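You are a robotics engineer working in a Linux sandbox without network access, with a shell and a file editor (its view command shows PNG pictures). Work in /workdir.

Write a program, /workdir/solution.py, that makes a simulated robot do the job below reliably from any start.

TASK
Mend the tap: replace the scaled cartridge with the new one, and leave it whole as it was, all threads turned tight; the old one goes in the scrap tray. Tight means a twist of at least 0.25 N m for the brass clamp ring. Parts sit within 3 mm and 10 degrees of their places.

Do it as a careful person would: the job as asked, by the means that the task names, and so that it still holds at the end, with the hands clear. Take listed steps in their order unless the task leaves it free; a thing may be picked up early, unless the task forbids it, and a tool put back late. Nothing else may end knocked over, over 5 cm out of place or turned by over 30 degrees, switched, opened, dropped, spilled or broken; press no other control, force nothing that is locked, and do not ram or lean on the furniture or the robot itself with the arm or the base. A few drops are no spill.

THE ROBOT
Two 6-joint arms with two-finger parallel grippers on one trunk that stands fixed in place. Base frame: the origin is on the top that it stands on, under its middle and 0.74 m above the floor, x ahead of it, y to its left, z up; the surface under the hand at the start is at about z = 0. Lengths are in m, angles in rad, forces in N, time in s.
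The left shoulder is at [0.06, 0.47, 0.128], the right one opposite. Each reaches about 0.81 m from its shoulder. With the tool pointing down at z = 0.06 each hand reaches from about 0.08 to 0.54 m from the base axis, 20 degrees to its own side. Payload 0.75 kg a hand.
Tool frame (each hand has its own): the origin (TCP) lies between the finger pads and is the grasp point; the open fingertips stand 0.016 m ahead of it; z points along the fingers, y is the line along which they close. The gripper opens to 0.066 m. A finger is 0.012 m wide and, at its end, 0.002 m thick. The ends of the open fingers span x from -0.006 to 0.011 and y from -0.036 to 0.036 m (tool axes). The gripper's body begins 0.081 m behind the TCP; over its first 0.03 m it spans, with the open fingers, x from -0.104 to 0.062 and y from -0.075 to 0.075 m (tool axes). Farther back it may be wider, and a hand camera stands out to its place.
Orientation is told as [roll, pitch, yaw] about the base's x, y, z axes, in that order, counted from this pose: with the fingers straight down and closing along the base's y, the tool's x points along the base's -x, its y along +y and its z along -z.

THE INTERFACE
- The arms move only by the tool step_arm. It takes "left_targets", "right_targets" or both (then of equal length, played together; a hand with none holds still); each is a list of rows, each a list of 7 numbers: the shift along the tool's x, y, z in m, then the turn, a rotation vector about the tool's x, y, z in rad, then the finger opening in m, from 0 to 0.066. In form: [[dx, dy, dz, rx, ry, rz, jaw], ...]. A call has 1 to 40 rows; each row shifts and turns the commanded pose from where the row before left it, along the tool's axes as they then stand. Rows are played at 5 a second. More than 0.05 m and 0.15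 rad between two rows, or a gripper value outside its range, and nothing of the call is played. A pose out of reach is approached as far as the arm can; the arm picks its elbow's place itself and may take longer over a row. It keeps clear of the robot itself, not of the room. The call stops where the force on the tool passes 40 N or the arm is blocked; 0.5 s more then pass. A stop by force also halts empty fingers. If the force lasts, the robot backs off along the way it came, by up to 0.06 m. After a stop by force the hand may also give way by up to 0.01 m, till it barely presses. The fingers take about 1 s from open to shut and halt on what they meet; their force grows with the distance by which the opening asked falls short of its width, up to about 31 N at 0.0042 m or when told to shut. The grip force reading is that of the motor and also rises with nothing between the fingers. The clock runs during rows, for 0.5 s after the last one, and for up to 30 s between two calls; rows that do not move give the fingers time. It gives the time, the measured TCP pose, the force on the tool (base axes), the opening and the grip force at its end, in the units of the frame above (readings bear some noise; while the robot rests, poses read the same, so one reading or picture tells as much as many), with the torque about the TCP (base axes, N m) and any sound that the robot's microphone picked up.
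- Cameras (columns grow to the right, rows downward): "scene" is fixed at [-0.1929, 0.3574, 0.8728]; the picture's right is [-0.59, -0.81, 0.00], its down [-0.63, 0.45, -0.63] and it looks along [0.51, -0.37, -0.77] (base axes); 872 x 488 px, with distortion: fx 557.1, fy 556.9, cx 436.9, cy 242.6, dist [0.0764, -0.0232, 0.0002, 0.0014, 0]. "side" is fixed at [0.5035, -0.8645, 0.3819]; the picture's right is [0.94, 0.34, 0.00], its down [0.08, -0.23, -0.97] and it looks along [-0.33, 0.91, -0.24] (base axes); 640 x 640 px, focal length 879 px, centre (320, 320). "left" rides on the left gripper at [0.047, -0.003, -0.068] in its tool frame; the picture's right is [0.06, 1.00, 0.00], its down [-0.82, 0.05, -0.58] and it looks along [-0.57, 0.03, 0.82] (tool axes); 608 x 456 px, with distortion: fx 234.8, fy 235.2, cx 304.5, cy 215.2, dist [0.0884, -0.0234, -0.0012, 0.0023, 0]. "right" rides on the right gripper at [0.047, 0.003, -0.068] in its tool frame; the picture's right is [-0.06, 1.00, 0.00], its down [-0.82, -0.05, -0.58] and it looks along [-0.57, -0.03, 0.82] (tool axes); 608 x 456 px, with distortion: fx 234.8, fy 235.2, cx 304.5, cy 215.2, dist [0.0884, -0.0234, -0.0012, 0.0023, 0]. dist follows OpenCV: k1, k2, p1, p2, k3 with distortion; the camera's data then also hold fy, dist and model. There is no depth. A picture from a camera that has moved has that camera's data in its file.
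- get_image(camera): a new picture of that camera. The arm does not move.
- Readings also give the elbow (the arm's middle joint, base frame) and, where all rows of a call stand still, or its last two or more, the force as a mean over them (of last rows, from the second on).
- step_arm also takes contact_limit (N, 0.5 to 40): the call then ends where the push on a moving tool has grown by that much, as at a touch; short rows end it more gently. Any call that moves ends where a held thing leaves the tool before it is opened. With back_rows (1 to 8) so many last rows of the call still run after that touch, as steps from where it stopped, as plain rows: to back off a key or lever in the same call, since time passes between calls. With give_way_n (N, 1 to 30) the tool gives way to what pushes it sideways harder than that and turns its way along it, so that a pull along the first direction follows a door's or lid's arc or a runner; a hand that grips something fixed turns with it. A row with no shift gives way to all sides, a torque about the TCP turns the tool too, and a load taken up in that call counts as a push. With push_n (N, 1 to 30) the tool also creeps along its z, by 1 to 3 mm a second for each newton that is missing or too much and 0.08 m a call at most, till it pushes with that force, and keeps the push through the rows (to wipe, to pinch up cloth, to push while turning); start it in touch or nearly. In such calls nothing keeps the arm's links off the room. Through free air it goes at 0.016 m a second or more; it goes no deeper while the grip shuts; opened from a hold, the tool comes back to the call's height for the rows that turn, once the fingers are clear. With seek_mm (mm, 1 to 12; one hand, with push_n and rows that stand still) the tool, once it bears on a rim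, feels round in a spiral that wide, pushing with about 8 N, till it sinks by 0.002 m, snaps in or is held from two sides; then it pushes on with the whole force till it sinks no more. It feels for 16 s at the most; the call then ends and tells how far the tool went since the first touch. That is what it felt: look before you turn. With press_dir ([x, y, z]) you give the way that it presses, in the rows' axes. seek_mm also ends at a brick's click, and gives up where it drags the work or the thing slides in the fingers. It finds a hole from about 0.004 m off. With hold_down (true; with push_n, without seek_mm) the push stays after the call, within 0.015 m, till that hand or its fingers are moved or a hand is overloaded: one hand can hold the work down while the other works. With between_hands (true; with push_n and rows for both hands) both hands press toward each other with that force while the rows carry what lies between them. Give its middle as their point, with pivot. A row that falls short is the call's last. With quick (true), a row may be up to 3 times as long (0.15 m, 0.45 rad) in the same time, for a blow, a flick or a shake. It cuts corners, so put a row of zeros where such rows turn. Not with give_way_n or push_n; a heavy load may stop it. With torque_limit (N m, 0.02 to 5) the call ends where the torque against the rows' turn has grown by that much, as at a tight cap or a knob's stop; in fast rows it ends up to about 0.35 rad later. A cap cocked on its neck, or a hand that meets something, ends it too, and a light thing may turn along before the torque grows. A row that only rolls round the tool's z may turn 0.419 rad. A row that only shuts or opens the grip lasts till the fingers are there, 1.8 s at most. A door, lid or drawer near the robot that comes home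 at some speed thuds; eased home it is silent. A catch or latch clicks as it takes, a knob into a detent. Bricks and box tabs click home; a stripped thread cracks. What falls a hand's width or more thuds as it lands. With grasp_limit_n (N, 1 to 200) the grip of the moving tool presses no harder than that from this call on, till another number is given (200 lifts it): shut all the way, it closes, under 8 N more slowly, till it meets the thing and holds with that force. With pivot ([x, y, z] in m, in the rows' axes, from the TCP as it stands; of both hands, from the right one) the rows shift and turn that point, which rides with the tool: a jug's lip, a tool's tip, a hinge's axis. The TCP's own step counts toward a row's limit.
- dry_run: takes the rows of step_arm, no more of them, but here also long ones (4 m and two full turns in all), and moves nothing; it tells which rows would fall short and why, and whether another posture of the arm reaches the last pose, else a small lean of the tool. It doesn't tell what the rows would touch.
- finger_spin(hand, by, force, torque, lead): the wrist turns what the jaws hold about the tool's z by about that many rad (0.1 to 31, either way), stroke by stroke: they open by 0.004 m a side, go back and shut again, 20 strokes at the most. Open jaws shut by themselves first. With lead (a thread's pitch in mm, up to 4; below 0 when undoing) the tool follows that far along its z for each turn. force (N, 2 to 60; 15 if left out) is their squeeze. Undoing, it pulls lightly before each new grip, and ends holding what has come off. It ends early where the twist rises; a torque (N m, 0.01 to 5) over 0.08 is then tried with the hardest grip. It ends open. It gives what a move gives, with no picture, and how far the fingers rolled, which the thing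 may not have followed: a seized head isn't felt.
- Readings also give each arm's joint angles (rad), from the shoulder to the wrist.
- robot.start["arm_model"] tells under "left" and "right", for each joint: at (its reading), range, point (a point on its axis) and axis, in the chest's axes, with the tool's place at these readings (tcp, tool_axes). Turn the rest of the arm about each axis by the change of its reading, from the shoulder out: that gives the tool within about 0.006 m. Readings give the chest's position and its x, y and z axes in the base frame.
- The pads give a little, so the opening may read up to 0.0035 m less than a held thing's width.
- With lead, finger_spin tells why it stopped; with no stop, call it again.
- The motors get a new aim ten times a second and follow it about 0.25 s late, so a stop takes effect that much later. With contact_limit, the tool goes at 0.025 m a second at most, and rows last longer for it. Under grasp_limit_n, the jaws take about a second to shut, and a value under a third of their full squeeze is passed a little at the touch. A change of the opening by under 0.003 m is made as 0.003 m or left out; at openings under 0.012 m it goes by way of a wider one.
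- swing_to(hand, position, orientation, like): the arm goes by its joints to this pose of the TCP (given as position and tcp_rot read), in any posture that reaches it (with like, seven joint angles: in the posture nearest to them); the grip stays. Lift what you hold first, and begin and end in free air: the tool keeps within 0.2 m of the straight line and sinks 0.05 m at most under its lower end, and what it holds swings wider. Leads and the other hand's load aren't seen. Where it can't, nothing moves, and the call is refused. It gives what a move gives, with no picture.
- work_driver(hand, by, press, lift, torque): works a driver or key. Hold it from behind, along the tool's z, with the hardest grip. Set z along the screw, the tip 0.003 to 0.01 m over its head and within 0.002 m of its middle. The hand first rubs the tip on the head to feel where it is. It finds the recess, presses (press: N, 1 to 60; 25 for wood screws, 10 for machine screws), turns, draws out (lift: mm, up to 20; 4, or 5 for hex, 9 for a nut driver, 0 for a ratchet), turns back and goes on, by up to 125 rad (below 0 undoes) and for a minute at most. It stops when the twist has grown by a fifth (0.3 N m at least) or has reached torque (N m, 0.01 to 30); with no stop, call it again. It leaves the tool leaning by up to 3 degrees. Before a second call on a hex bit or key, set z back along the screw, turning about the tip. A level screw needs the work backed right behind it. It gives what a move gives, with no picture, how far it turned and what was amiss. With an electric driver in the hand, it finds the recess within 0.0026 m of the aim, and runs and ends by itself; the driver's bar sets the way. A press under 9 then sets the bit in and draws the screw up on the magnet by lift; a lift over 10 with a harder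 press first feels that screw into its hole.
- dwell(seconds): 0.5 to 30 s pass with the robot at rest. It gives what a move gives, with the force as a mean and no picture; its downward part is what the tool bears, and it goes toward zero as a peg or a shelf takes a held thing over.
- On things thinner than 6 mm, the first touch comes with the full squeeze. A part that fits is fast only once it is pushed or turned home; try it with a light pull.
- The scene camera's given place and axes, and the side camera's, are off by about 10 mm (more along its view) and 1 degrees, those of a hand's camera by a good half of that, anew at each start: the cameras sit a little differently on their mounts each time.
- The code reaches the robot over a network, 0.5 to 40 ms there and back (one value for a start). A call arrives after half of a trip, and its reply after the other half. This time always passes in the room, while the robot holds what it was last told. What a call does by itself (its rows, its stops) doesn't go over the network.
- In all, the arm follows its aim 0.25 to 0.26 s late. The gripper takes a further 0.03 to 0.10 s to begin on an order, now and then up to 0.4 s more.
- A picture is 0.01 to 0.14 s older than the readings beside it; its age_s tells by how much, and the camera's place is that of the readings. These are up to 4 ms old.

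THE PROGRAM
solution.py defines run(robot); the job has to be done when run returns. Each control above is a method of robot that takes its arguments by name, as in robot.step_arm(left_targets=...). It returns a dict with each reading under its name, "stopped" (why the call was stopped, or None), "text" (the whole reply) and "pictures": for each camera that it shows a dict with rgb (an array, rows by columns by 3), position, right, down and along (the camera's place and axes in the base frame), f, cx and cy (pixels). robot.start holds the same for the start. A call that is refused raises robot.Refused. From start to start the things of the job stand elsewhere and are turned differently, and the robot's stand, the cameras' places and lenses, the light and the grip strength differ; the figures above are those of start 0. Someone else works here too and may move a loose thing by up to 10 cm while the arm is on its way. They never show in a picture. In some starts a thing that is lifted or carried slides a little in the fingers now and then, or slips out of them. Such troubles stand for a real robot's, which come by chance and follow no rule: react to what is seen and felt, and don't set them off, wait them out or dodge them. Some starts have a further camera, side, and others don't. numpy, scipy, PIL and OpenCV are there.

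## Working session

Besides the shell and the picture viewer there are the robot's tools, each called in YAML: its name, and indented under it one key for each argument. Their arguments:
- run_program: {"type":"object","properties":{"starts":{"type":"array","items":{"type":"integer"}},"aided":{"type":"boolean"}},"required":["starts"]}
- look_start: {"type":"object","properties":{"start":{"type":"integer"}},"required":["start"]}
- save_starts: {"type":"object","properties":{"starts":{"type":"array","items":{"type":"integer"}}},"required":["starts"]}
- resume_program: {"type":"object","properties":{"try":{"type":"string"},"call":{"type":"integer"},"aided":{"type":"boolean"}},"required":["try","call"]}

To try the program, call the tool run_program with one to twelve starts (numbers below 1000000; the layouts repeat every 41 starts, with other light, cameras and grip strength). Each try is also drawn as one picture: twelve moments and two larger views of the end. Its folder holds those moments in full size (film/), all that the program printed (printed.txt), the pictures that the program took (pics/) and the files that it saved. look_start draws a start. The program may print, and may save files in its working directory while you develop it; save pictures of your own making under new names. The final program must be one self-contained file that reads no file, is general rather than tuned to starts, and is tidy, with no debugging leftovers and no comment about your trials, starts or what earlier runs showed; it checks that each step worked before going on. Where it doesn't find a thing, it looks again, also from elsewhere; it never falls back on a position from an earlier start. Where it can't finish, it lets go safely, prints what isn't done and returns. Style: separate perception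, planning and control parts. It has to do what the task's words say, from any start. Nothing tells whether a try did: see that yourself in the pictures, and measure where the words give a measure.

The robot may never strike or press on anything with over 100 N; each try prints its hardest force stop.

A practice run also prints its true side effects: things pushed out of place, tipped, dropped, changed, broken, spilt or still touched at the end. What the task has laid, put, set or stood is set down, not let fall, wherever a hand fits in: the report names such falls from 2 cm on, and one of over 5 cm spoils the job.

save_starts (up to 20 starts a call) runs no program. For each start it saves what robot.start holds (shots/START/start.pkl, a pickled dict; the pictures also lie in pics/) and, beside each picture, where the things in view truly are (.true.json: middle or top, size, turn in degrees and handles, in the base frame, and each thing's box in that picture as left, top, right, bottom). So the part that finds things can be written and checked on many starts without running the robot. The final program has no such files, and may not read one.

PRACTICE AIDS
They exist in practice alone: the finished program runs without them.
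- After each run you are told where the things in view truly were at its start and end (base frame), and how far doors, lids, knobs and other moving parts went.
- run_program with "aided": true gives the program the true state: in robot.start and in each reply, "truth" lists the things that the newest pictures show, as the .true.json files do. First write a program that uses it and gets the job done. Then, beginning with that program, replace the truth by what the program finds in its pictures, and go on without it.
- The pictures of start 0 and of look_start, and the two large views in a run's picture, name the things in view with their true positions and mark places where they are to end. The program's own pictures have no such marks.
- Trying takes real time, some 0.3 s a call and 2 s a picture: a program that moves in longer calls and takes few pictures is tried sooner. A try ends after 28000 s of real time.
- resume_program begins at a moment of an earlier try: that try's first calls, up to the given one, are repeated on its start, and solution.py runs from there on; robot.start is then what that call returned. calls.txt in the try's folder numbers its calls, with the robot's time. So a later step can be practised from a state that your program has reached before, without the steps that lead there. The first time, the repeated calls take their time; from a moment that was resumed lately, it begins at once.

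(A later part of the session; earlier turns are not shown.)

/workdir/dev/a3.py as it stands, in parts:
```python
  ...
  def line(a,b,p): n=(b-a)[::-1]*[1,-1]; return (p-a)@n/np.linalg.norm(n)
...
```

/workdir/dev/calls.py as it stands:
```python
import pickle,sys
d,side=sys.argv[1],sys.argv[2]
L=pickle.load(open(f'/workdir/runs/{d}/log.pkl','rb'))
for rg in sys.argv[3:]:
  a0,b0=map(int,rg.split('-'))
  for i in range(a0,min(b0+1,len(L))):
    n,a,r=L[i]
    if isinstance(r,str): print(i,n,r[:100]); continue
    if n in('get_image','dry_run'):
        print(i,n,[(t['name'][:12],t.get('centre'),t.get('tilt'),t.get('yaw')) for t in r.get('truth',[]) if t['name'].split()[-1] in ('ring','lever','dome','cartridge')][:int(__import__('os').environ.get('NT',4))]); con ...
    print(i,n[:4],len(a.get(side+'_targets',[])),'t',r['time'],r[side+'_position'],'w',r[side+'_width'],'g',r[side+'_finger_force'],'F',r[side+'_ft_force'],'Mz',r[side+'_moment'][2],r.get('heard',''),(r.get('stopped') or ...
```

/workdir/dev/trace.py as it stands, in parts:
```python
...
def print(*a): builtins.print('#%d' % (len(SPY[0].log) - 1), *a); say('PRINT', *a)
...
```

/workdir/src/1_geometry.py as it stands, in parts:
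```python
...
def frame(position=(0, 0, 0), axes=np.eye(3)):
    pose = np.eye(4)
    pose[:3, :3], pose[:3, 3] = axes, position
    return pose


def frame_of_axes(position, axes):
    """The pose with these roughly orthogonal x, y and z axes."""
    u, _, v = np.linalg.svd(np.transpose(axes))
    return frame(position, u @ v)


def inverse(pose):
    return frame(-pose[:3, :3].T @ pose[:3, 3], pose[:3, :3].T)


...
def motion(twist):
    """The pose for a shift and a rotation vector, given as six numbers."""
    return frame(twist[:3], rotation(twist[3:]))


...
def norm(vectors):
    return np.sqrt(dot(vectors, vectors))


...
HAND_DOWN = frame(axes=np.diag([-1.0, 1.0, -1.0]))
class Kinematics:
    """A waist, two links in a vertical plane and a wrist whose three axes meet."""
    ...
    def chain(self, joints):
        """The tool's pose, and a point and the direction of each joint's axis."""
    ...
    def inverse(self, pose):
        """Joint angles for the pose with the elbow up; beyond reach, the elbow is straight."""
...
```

```bash
cd /workdir && ls runs/019_start8 | head -20; cat > dev/g1.py <<'EOF'
import sys, pickle
exec(''.join(open(f).read() for f in ['src/1_geometry.py']))
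np.set_printoptions(precision=2, suppress=True, linewidth=200)
def load(d):
    L=pickle.load(open(f'runs/{d}/log.pkl','rb')); st=L[0][2]
    K={s:Kinematics(st['arm_model'][s], frame_of_axes(st['chest position'], st['chest axes'])) for s in('left','right')}
    def pose(r,s): return frame(r[s+'_position'], Rotation.from_euler('xyz', r[s+'_tcp_rot']).as_matrix()@HAND_DOWN[:3,:3])
    cmd={}; out=[]
    for i,(n,a,r) in enumerate(L):
        if isinstance(r,str): continue
        if n=='swing_to':
            s=a['hand']; cmd[s]=frame(a['position'], Rotation.from_euler('xyz', a['orientation']).as_matrix()@HAND_DOWN[:3,:3]); path=[cmd[s]]
        elif n=='step_arm':
            s='left' if 'left_targets' in a else 'right'; path=[]
            for row in a[s+'_targets']: cmd[s]=cmd[s]@motion(np.array(row[:6])); path.append(cmd[s])
        else: continue
        out.append(dict(i=i,side=s,name=n,cmd=K[s].inverse(cmd[s]),path=path,read=K[s].inverse(pose(r,s)),pos=np.array(r[s+'_position']),cpos=cmd[s][:3,3],stopped=r.get('stopped'),w=r[s+'_width'],F=r[s+'_ft_force'],rows=len(path),t=r['time'],K=K[s]))
    return out
if __name__=='__main__':
    out=load(sys.argv[1])
    for rg in sys.argv[2:]:
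        a,b=map(int,rg.split('-')); prev={}
        for o in out:
            p=prev.get(o['side']); prev[o['side']]=o
            if a<=o['i']<=b and p: print(o['i'],o['side'][0],o['name'][:2],'%2d'%o['rows'],'pos',(o['pos']*1000).round(1),'lead',np.degrees(o['cmd']-o['read']),'dcmd',np.degrees(o['cmd']-p['cmd']),'dread',np.degrees(o['read']-p['read']))
EOF
python dev/g1.py 019_start8 190-206 449-459
```

```text
070_rummage_board.jpg
070_rummage_new_cartridge.jpg
070_rummage_scrap_tray.jpg
073_refit_tap_tap.jpg
080_refit_tap_tap.jpg
095_refit_held_lever.jpg
104_refit_thing_lever.jpg
108_refit_tap_tap.jpg
112_refit_tap_tap.jpg
128_refit_held_dome.jpg
135_refit_thing_dome.jpg
139_refit_tap_tap.jpg
146_refit_tap_tap.jpg
157_refit_tap_tap.jpg
164_refit_tap_tap.jpg
184_refit_tap_tap.jpg
188_refit_tap_tap.jpg
195_refit_tap_tap.jpg
236_refit_tap_tap.jpg
241_refit_tap_tap.jpg
190 r st  2 pos [317.3   4.7 125.6] lead [ 0.17 -0.78 -0.03  0.06 -0.27 -0.  ] dcmd [ 0.07  0.13 -1.27  0.11 -0.11 -0.01] dread [ 0.14  0.66 -1.09  0.01  0.02  0.03]
191 r st  2 pos [315.2   1.1 124.2] lead [ 0.04 -2.5  -0.42  0.07  0.08 -0.02] dcmd [-0.11 -2.51  1.29  0.01 -0.12  0.03] dread [ 0.02 -0.8   1.69 -0.01 -0.47  0.04]
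192 r st  2 pos [315.9   0.7 124.3] lead [-0.02 -0.15 -1.58  0.06  0.65  0.11] dcmd [-0.15  2.33 -1.15 -0.01  0.57  0.04] dread [-0.09 -0.01 -0.    0.    0.01 -0.09]
193 r st  2 pos [317.2   2.4 128.3] lead [ 0.13 -0.07 -1.19  0.04  0.43  0.09] dcmd [ 0.1   0.23 -0.62  0.    0.18 -0.09] dread [-0.05  0.14 -1.01  0.03  0.4  -0.06]
194 r st  2 pos [317.2   2.4 128.2] lead [ 0.27  0.07 -0.77  0.07  0.24  0.02] dcmd [ 0.14  0.14  0.44  0.03 -0.21 -0.06] dread [ 0.   -0.    0.02 -0.   -0.02  0.  ]
196 r st  2 pos [317.    2.4 128. ] lead [ 0.1  -1.18 -0.03  0.07 -0.18  0.  ] dcmd [-0.15 -1.28  0.82  0.   -0.48  0.  ] dread [ 0.02 -0.03  0.09 -0.   -0.06  0.02]
197 r st  2 pos [317.    2.4 128. ] lead [ 0.12 -1.21  0.21  0.07 -0.32  0.02] dcmd [ 0.02 -0.03  0.24 -0.   -0.14  0.02] dread [0. 0. 0. 0. 0. 0.]
198 r st  2 pos [316.5   2.3 124.3] lead [ 0.11 -1.2  -0.27 -0.03  0.16 -0.01] dcmd [-0.    0.    0.24 -0.   -0.14 -0.  ] dread [ 0.01 -0.01  0.72  0.09 -0.62  0.03]
199 r st  2 pos [317.    2.7 129.1] lead [ 0.12 -1.18 -0.54 -0.19  0.17  0.06] dcmd [ 0.01 -0.01 -1.14 -0.22  0.71  0.03] dread [-0.01 -0.02 -0.87 -0.06  0.7  -0.03]
200 r st  2 pos [316.9   1.4 123.3] lead [ 0.13 -0.2  -0.16  0.12 -0.01  0.02] dcmd [-0.01  1.2   1.1   0.2  -0.55 -0.03] dread [-0.01  0.22  0.72 -0.11 -0.37  0.  ]
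201 r st  2 pos [317.5   2.5 125.9] lead [ 0.1  -2.54 -0.63  0.05  0.1   0.01] dcmd [-0.01 -2.41 -0.83 -0.11  0.11  0.  ] dread [ 0.02 -0.08 -0.36 -0.05 -0.    0.02]
202 r st  2 pos [317.7   2.5 125.5] lead [ 0.14 -1.39 -0.33  0.01  0.15  0.04] dcmd [ 0.02  1.17  0.32 -0.05 -0.    0.02] dread [-0.02  0.03  0.03  0.   -0.06 -0.02]
203 r st  2 pos [316.9   2.9 124.8] lead [ 0.04 -1.39 -0.48  0.01  0.29 -0.06] dcmd [0. 0. 0. 0. 0. 0.] dread [ 0.1  -0.01  0.14 -0.   -0.13  0.1 ]
204 r st 15 pos [317.7   2.7 126.1] lead [ 0.05 -1.59 -0.12  0.22 -0.   -0.74] dcmd [   0.02    0.     -0.26   -0.03    0.26 -323.99] dread [   0.01    0.21   -0.62   -0.24    0.55 -323.32]
205 r st  2 pos [317.7   2.8 126.2] lead [ 0.11 -1.93 -0.91  0.    0.43  0.33] dcmd [ 0.07 -0.01 -1.4  -0.23  1.01  0.76] dread [ 0.01  0.33 -0.62 -0.01  0.58 -0.3 ]
206 r st  2 pos [317.7   2.8 126.2] lead [ 0.12 -2.89  0.7   0.   -0.68  0.47] dcmd [ 0.01 -0.96  1.61  0.   -1.12  0.14] dread [0. 0. 0. 0. 0. 0.]
449 r st  2 pos [315.7  -1.  119.3] lead [ 0.05 -1.24 -0.47  0.04 -0.03  0.19] dcmd [0. 0. 0. 0. 0. 0.] dread [-0.02 -0.06  0.58  0.08 -0.16 -0.01]
450 r st  2 pos [316.1  -0.6 118.5] lead [ 0.07 -1.28 -0.56  0.05  0.22 -0.46] dcmd [  0.01  -0.01   0.02  -0.02  -0.02 -26.1 ] dread [ -0.01   0.02   0.12  -0.03  -0.28 -25.45]
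451 r st 10 pos [315.1   1.6 114.9] lead [-0.02 -0.28 -0.88  0.18  0.3   0.17] dcmd [ 0.01  1.41 -0.36  0.42 -0.32 53.89] dread [ 0.09  0.41 -0.05  0.29 -0.39 53.26]
452 r st  2 pos [316.1   1.1 114.7] lead [-0.08 -0.18 -1.16  0.02  0.58 -0.26] dcmd [-0.18  0.33 -0.65 -0.15  0.65 -0.56] dread [-0.12  0.23 -0.37  0.01  0.37 -0.14]
453 r st  2 pos [316.2   1.8 116.6] lead [ 0.05 -0.26 -0.97  0.02  0.5  -0.18] dcmd [ 0.15  0.18 -0.65  0.01  0.59 -0.33] dread [ 0.02  0.27 -0.84  0.01  0.67 -0.41]
454 r st  2 pos [315.7   2.1 118.7] lead [ 0.05 -1.47 -0.78 -0.08  0.15  0.04] dcmd [ 0.02 -1.15 -0.31  0.01  0.15  0.22] dread [ 0.02  0.05 -0.5   0.12  0.5  -0.01]
455 r st  2 pos [316.5   3.3 116.2] lead [ 0.09 -1.38 -0.72 -0.26  0.17  0.01] dcmd [ 0.02  0.05  0.59 -0.19 -0.94 -0.01] dread [-0.01 -0.03  0.54 -0.01 -0.96  0.03]
456 r st  2 pos [315.9   1.8 116.2] lead [ 0.05 -1.3  -1.5  -0.24  0.92  0.02] dcmd [-0.01 -0.03 -0.58 -0.09  1.01  0.03] dread [ 0.02 -0.11  0.2  -0.11  0.26  0.02]
457 r st  2 pos [315.8   1.5 115.7] lead [ 0.08 -1.44 -0.59 -0.05  0.38  0.05] dcmd [ 0.02 -0.11  0.96  0.19 -0.5   0.02] dread [-0.01  0.03  0.04  0.    0.04 -0.01]
458 r st  2 pos [316.7   1.2 115.7] lead [ 0.09 -1.49 -0.5   0.18  0.34 -0.  ] dcmd [0. 0. 0. 0. 0. 0.] dread [-0.01  0.05 -0.08 -0.23  0.04  0.05]
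459 r st  1 pos [316.7   1.2 115.7] lead [ 0.11 -1.4  -0.66  0.13  0.5   0.94] dcmd [-0.  -0.   0.   0.  -0.   1.5] dread [-0.02 -0.09  0.16  0.05 -0.16  0.56]
```

```bash
cd /workdir && cat > dev/g2.py <<'EOF'
import sys; sys.argv=sys.argv[:1]+sys.argv[1:]
__name__='x'; exec(open('dev/g1.py').read())
import matplotlib; matplotlib.use('Agg'); import matplotlib.pyplot as plt
runs=sys.argv[1:]
fig,ax=plt.subplots(len(runs),6,figsize=(22,4*len(runs)),squeeze=False)
for k,d in enumerate(runs):
    out=[o for o in load(d) if o['side']=='right']
    for p,o in zip(out,out[1:]):
        if o['name']!='step_arm' or o['stopped'] or o['w']<0.055 : continue
        if not(0.1<o['pos'][2]<0.25 and abs(o['pos'][1])<0.16): continue
        for j in range(6):
            dr=np.degrees(o['read'][j]-p['read'][j])
            ax[k,j].plot(np.arcsinh(dr/0.3),np.degrees(o['cmd'][j]-o['read'][j]),'.',color='r' if o['rows']<=2 else 'b')
    for j in range(6): ax[k,j].grid(); ax[k,j].set_xlim(-5,5)
plt.tight_layout(); plt.savefig('pics/g2.png',dpi=70)
EOF
python -c "import matplotlib; print(matplotlib.__version__)"; python dev/g2.py 019_start0 019_start8 019_start15
```

```text
Traceback (most recent call last):
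  File "<string>", line 1, in <module>
    import matplotlib; print(matplotlib.__version__)
    ^^^^^^^^^^^^^^^^^
ModuleNotFoundError: No module named 'matplotlib'
Traceback (most recent call last):
  File "/workdir/dev/g2.py", line 3, in <module>
    import matplotlib; matplotlib.use('Agg'); import matplotlib.pyplot as plt
    ^^^^^^^^^^^^^^^^^
ModuleNotFoundError: No module named 'matplotlib'
```

```bash
cd /workdir && cat > dev/plot.py <<'EOF'
import cv2, numpy as np
def panel(series, xl=None, yl=None, size=(330,300), title=''):
    """series: list of (x,y,bgr[,line])"""
    W,H=size; im=np.full((H,W,3),255,np.uint8)
    xs=np.concatenate([np.asarray(s[0],float) for s in series]); ys=np.concatenate([np.asarray(s[1],float) for s in series])
    xl=xl or (xs.min()-1e-6,xs.max()+1e-6); yl=yl or (ys.min()-1e-6,ys.max()+1e-6)
    P=lambda x,y:(int(35+(x-xl[0])/(xl[1]-xl[0])*(W-40)),int(H-18-(y-yl[0])/(yl[1]-yl[0])*(H-32)))
    def ticks(a,b):
        st=10**np.floor(np.log10((b-a)/3)); st*=1 if (b-a)/st<8 else 2 if (b-a)/st<16 else 5
        return np.arange(np.ceil(a/st)*st,b+1e-9,st)
    for t in ticks(*xl): cv2.line(im,P(t,yl[0]),P(t,yl[1]),(220,220,220)); cv2.putText(im,'%g'%round(t,4),(P(t,0)[0]-8,H-4),0,0.35,(0,0,0))
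    for t in ticks(*yl): cv2.line(im,P(xl[0],t),P(xl[1],t),(220,220,220)); cv2.putText(im,'%g'%round(t,4),(0,P(0,t)[1]+3),0,0.35,(0,0,0))
    for s in series:
        pts=[P(x,y) for x,y in zip(s[0],s[1])]
        for p in pts: cv2.circle(im,p,2,s[2],-1)
        if len(s)>3:
            for a,b in zip(pts,pts[1:]): cv2.line(im,a,b,s[2],1,cv2.LINE_AA)
    cv2.putText(im,title,(40,11),0,0.4,(0,0,0)); return im
EOF
cat > dev/g2.py <<'EOF'
import sys
__name__='x'; exec(open('dev/g1.py').read()); exec(open('dev/plot.py').read())
rows=[]
for d in sys.argv[1:]:
    out=[o for o in load(d) if o['side']=='right']; D=[]
    for p,o in zip(out,out[1:]):
        if o['name']!='step_arm' or o['stopped'] or o['w']<0.055 : continue
        if not(0.1<o['pos'][2]<0.25 and abs(o['pos'][1])<0.16): continue
        D.append(np.r_[np.degrees(o['read']-p['read']),np.degrees(o['cmd']-o['read']),o['rows']])
    D=np.array(D); m=D[:,12]<=2
    rows.append(np.hstack([panel([(np.arcsinh(D[k,j]/0.3),D[k,6+j],c) for k,c in((m,(0,0,255)),(~m,(255,0,0)))],xl=(-6,6),title=f'{d} j{j}') for j in range(6)]))
cv2.imwrite('pics/g2.png',np.vstack(rows))
EOF
python dev/g2.py 019_start0 019_start8 019_start15
```

```text
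(no output)
```

View /workdir/pics/g2.png

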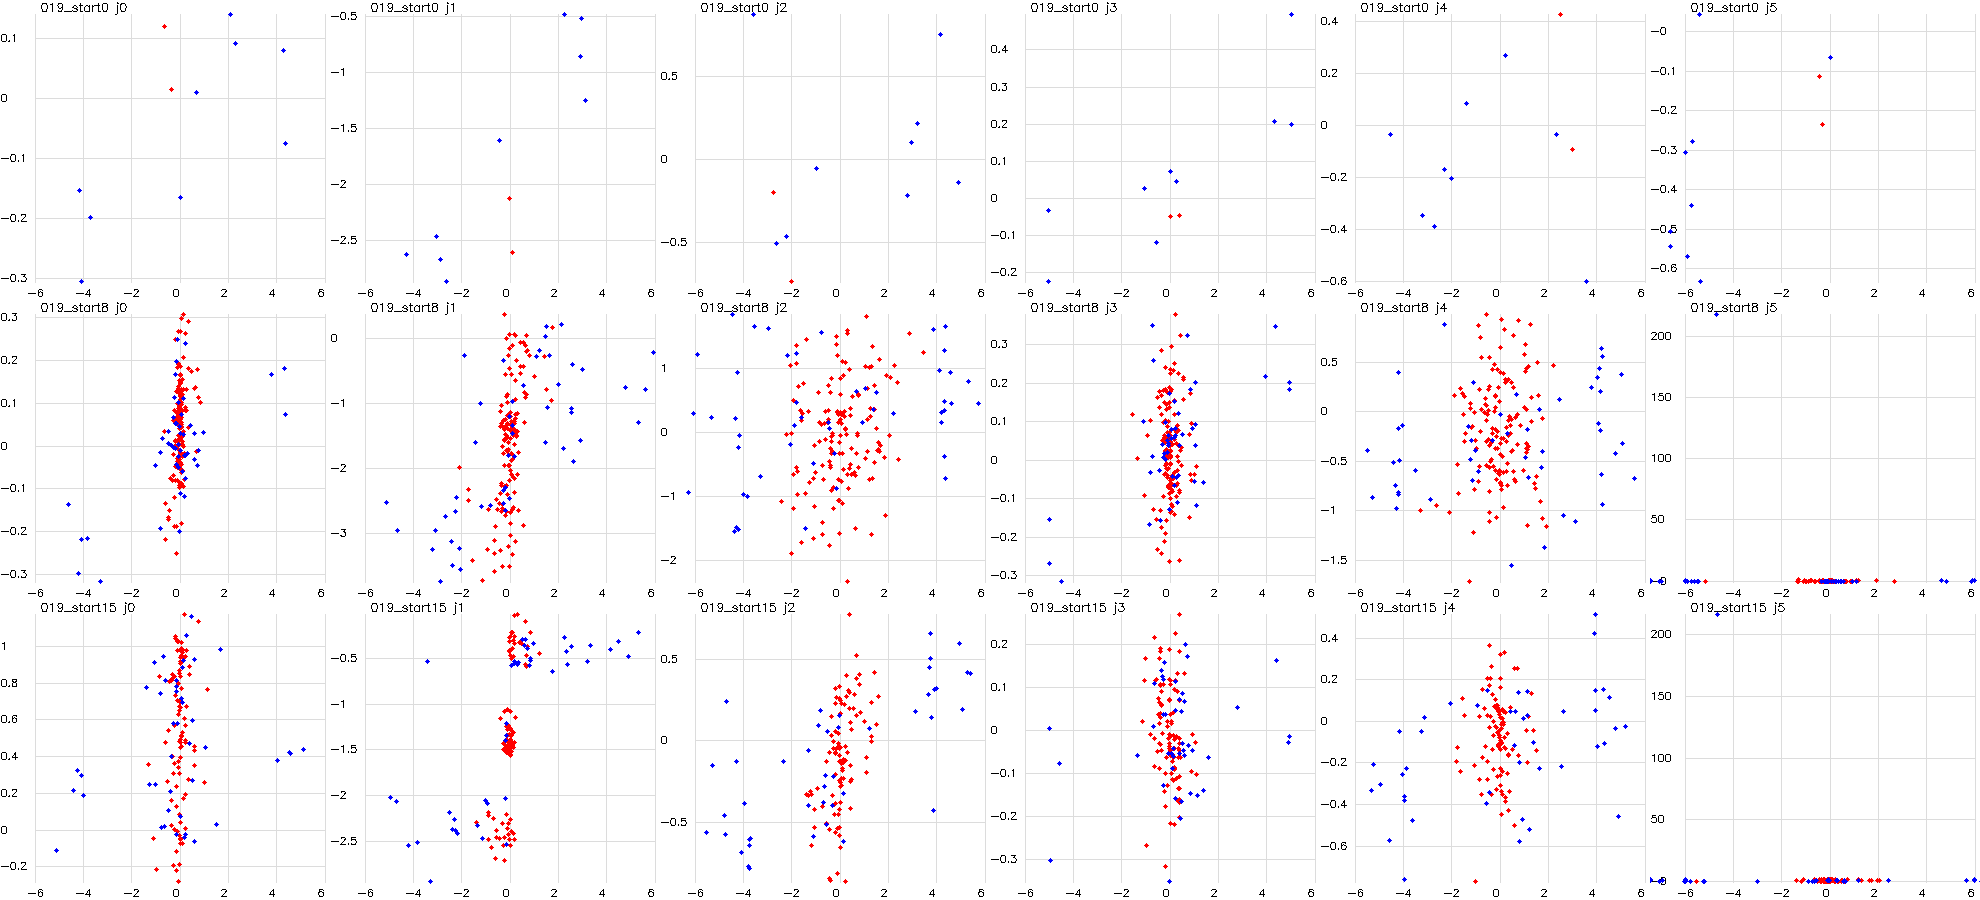

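```bash
cd /workdir && cat > dev/g3.py <<'EOF'
import sys
__name__='x'; exec(open('dev/g1.py').read()); exec(open('dev/plot.py').read())
d=sys.argv[1]; side=sys.argv[2]
out=[o for o in load(d) if o['side']==side]; K=out[0]['K']
def span(q): P=K.chain(q)[1]; return norm(P[4]-P[1])*1000
D=np.array([np.r_[o['i'],np.degrees(o['cmd']-o['read']),span(o['cmd'])-span(o['read']),np.degrees(o['read'][2]),o['name']=='swing_to',o['w']] for o in out])
s=D[:,9]>0; h=D[:,10]<0.055
ims=[panel([(D[:,0],D[:,j],(200,150,150),1),(D[h,0],D[h,j],(0,150,0)),(D[s,0],D[s,j],(0,0,255))],yl=yl,size=(1900,200),title=t) for j,t,yl in((1,'j0',(-1,1.5)),(2,'j1',(-4,1)),(3,'j2',(-2.5,2.5)),(5,'j4',(-1.5,1.5)),(7,'span lead mm',(-5,5)),(8,'elbow',None))]
cv2.imwrite('pics/g2.png',np.vstack(ims))
EOF
python dev/g3.py 019_start8 right; cp pics/g2.png pics/g3.png;  python dev/g3.py 019_start15 right; python dev/calls.py 019_start8 right 198-198; python - <<'EOF'
import pickle
L=pickle.load(open('/workdir/runs/019_start8/log.pkl','rb'))
for i in (197,198,199): print(L[i][1], L[i][2]['text'][:1500])
EOF
```

```text
198 step 2 t 307.1 [0.3165, 0.0023, 0.1243] w 0.0655 g 0.0 F [3.3, 7.2, 2.6] Mz 0.0  
{'right_targets': [[-0.000270103, -0.000309984, 0.000988707, 0.000364729, -0.001160424, -0.000104903, 0.066], [0.0, 0.0, 0.0, 0.0, 0.0, 0.0, 0.066]]} time: 306.2
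left_position: [0.2559, 0.4255, 0.3144]
left_tcp_rot: [0.032, 0.026, -0.213]
left_ft_force: [0.1, 0.1, 0.0]
left_moment: [0.03, 0.0, -0.01]
left_width: 0.0659
left_finger_force: 0.0
left_joint angles: [0.253, -0.461, 0.0, 1.724, -0.033, 1.906, 0.03]
left_elbow: [-0.017, 0.4901, 0.423]
right_position: [0.317, 0.0024, 0.128]
right_tcp_rot: [0.044, 0.003, -1.756]
right_ft_force: [2.6, 5.5, 2.2]
right_moment: [-0.35, 0.05, -0.01]
right_width: 0.0655
right_finger_force: 0.1
right_joint angles: [1.087, 0.679, 0.0, 0.881, -0.04, 1.566, 2.843]
right_elbow: [0.1689, -0.2619, 0.3241]
right joints allow a turn about the tool's z of: [0.175, -5.76]
chest position: [0.0001, 0.0, 0.1281]
chest axes: [[1.0, 0.0, 0.0], [0.0, 1.0, 0.0], [0.0, 0.0, 1.0]]
stops so far: 2, the hardest at 40 N
{'right_targets': [[-0.000329487, -0.000153895, 0.001256635, 0.000503698, -0.001639239, -0.000167309, 0.066], [0.0, 0.0, 0.0, 0.0, 0.0, 0.0, 0.066]]} time: 307.1
left_position: [0.2559, 0.4255, 0.3144]
left_tcp_rot: [0.032, 0.026, -0.213]
left_ft_force: [-0.2, -0.3, -0.1]
left_moment: [-0.01, 0.02, -0.02]
left_width: 0.0659
left_finger_force: 0.0
left_joint angles: [0.253, -0.461, 0.0, 1.724, -0.033, 1.906, 0.03]
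left_elbow: [-0.017, 0.4901, 0.423]
right_position: [0.3165, 0.0023, 0.1243]
right_tcp_rot: [0.042, 0.002, -1.756]
right_ft_force: [3.3, 7.2, 2.6]
right_moment: [-0.33, 0.03, 0.0]
right_width: 0.0655
right_finger_force: 0.0
right_joint angles: [1.087, 0.679, 0.0, 0.894, -0.04, 1.555, 2.843]
right_elbow: [0.1689, -0.2619, 0.3241]
right joints allow a turn about the tool's z of: [0.175, -5.76]
chest position: [0.0001, 0.0, 0.1281]
chest axes: [[1.0, 0.0, 0.0], [0.0, 1.0, 0.0], [0.0, 0.0, 1.0]]
stops so far: 2, the hardest at 40 N
{'right_targets': [[0.001210152, 0.00135843, -0.006070543, -0.005976797, 0.006300923, 0.001243645, 0.066], [0.0, 0.0, 0.0, 0.0, 0.0, 0.0, 0.066]]} time: 308.0
left_position: [0.2559, 0.4255, 0.3144]
left_tcp_rot: [0.032, 0.026, -0.213]
left_ft_force: [0.2, 0.0, -0.2]
left_moment: [-0.01, 0.02, -0.03]
left_width: 0.0659
left_finger_force: 0.0
left_joint angles: [0.253, -0.461, 0.0, 1.724, -0.033, 1.906, 0.03]
left_elbow: [-0.017, 0.4901, 0.423]
right_position: [0.317, 0.0027, 0.1291]
right_tcp_rot: [0.044, 0.005, -1.756]
right_ft_force: [-8.2, -14.7, -6.0]
right_moment: [0.4, -0.09, 0.04]
right_width: 0.0655
right_finger_force: 0.1
right_joint angles: [1.087, 0.679, 0.0, 0.878, -0.04, 1.567, 2.843]
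right_elbow: [0.1689, -0.2619, 0.3241]
right joints allow a turn about the tool's z of: [0.175, -5.76]
chest position: [0.0001, 0.0, 0.1281]
chest axes: [[1.0, 0.0, 0.0], [0.0, 1.0, 0.0], [0.0, 0.0, 1.0]]
stops so far: 2, the hardest at 40 N
```

View /workdir/pics/g3.png

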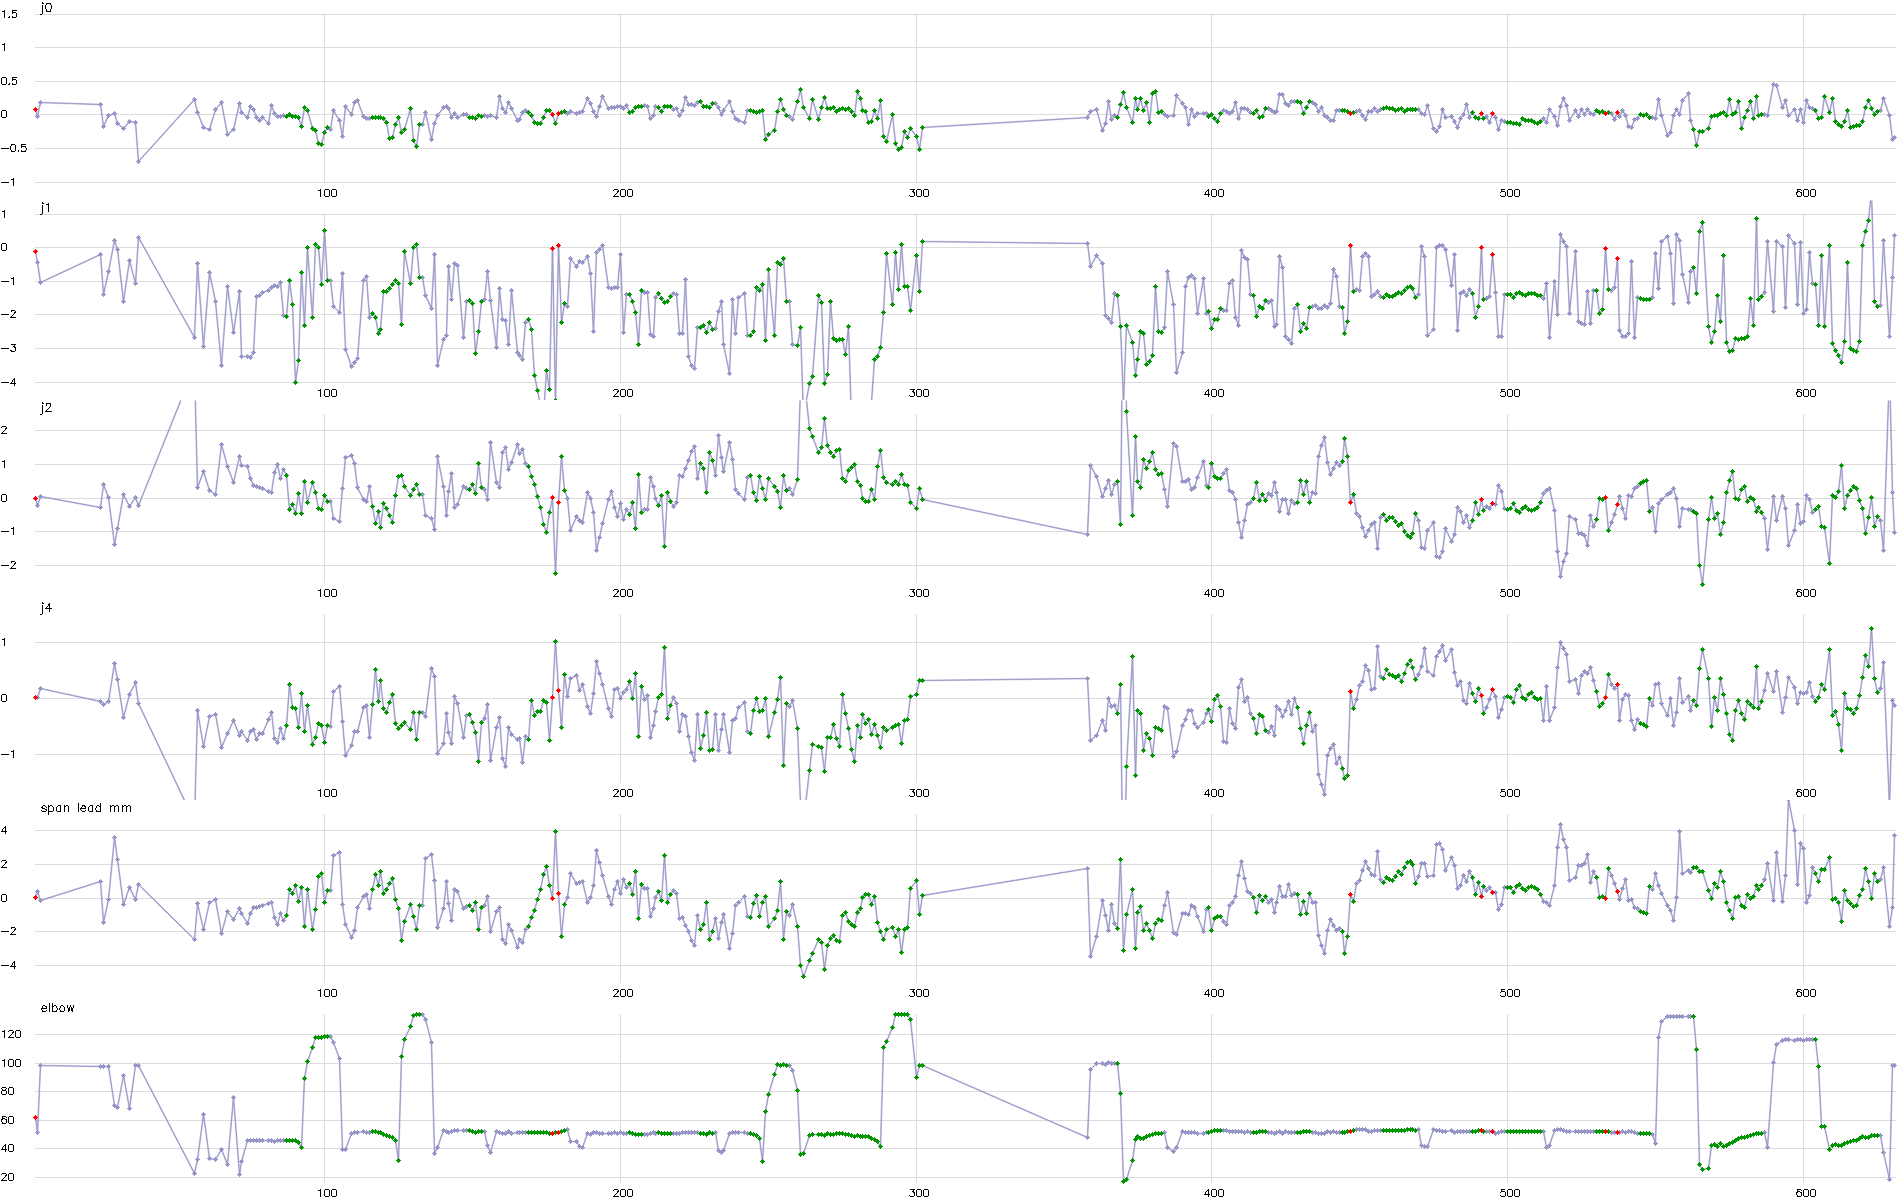

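View /workdir/pics/g2.png

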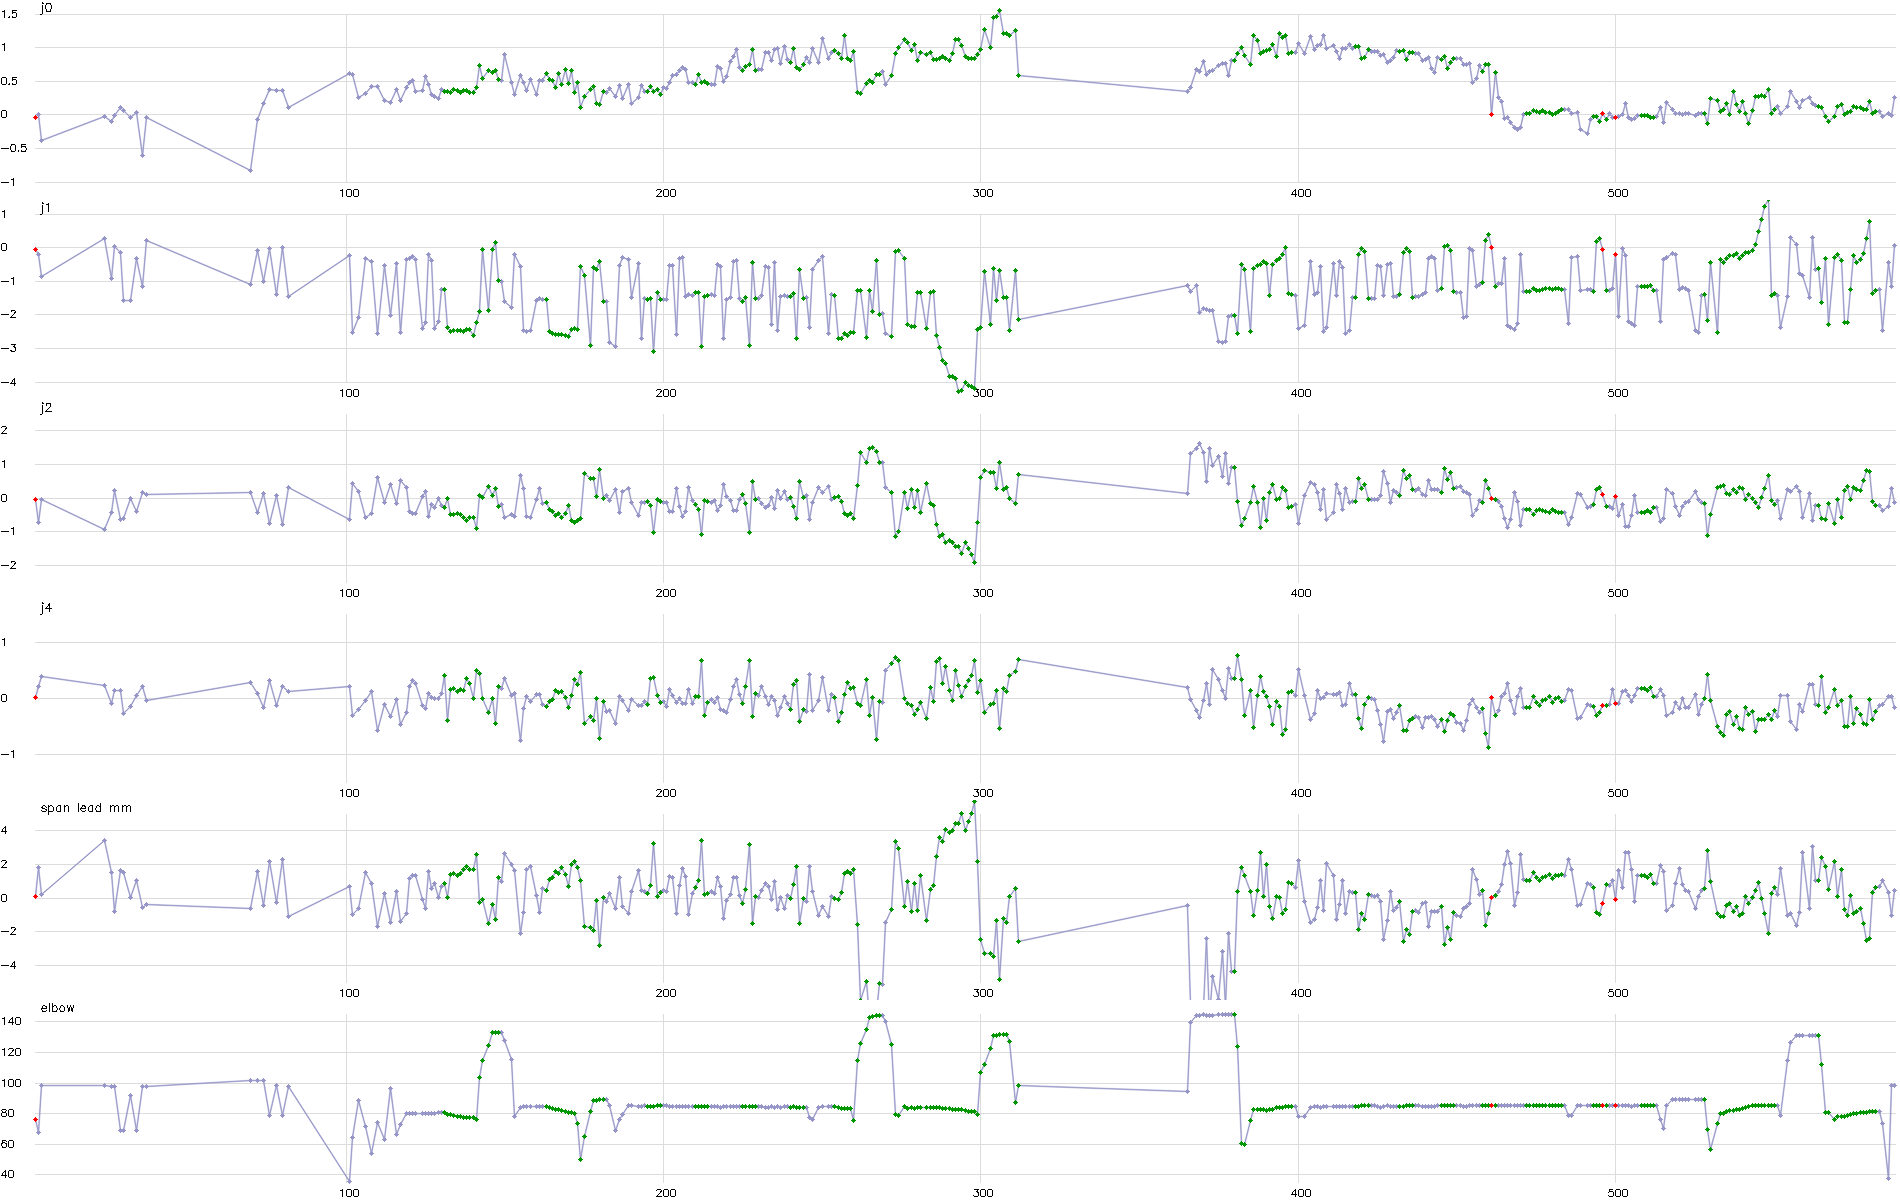

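```bash
cd /workdir && sed -i "s/F=r\[s+'_ft_force'\],/F=r[s+'_ft_force'],M=r[s+'_moment'],/" dev/g1.py && cat >> dev/g1.py <<'EOF'
def torque(o):
    pose,P,A=o['K'].chain(o['read'])
    return np.cross(A,pose[:3,3]-P)@np.array(o['F'])+A@np.array(o['M'])
EOF
cat > dev/g2.py <<'EOF'
import sys
__name__='x'; exec(open('dev/g1.py').read()); exec(open('dev/plot.py').read())
rows=[]
for d in sys.argv[1:]:
    d,side=d.split(':')
    out=[o for o in load(d) if o['side']==side]; D=[]
    for p,o in zip(out,out[1:]):
        if o['name']!='step_arm' or o['stopped'] or o['w']<0.055 : continue
        D.append(np.r_[np.degrees(o['read']-p['read']),torque(o),o['rows']])
    D=np.array(D); m=D[:,12]<=2
    rows.append(np.hstack([panel([(np.arcsinh(D[k,j]/0.3),D[k,6+j],c) for k,c in((m,(0,0,255)),(~m,(255,0,0)))],xl=(-6,6),title=f'{d} j{j}') for j in range(6)]))
cv2.imwrite('pics/g2.png',np.vstack(rows))
EOF
python dev/g2.py 019_start3:left 019_start8:right 019_start15:right 019_start15:left
```

```text
(no output)
```

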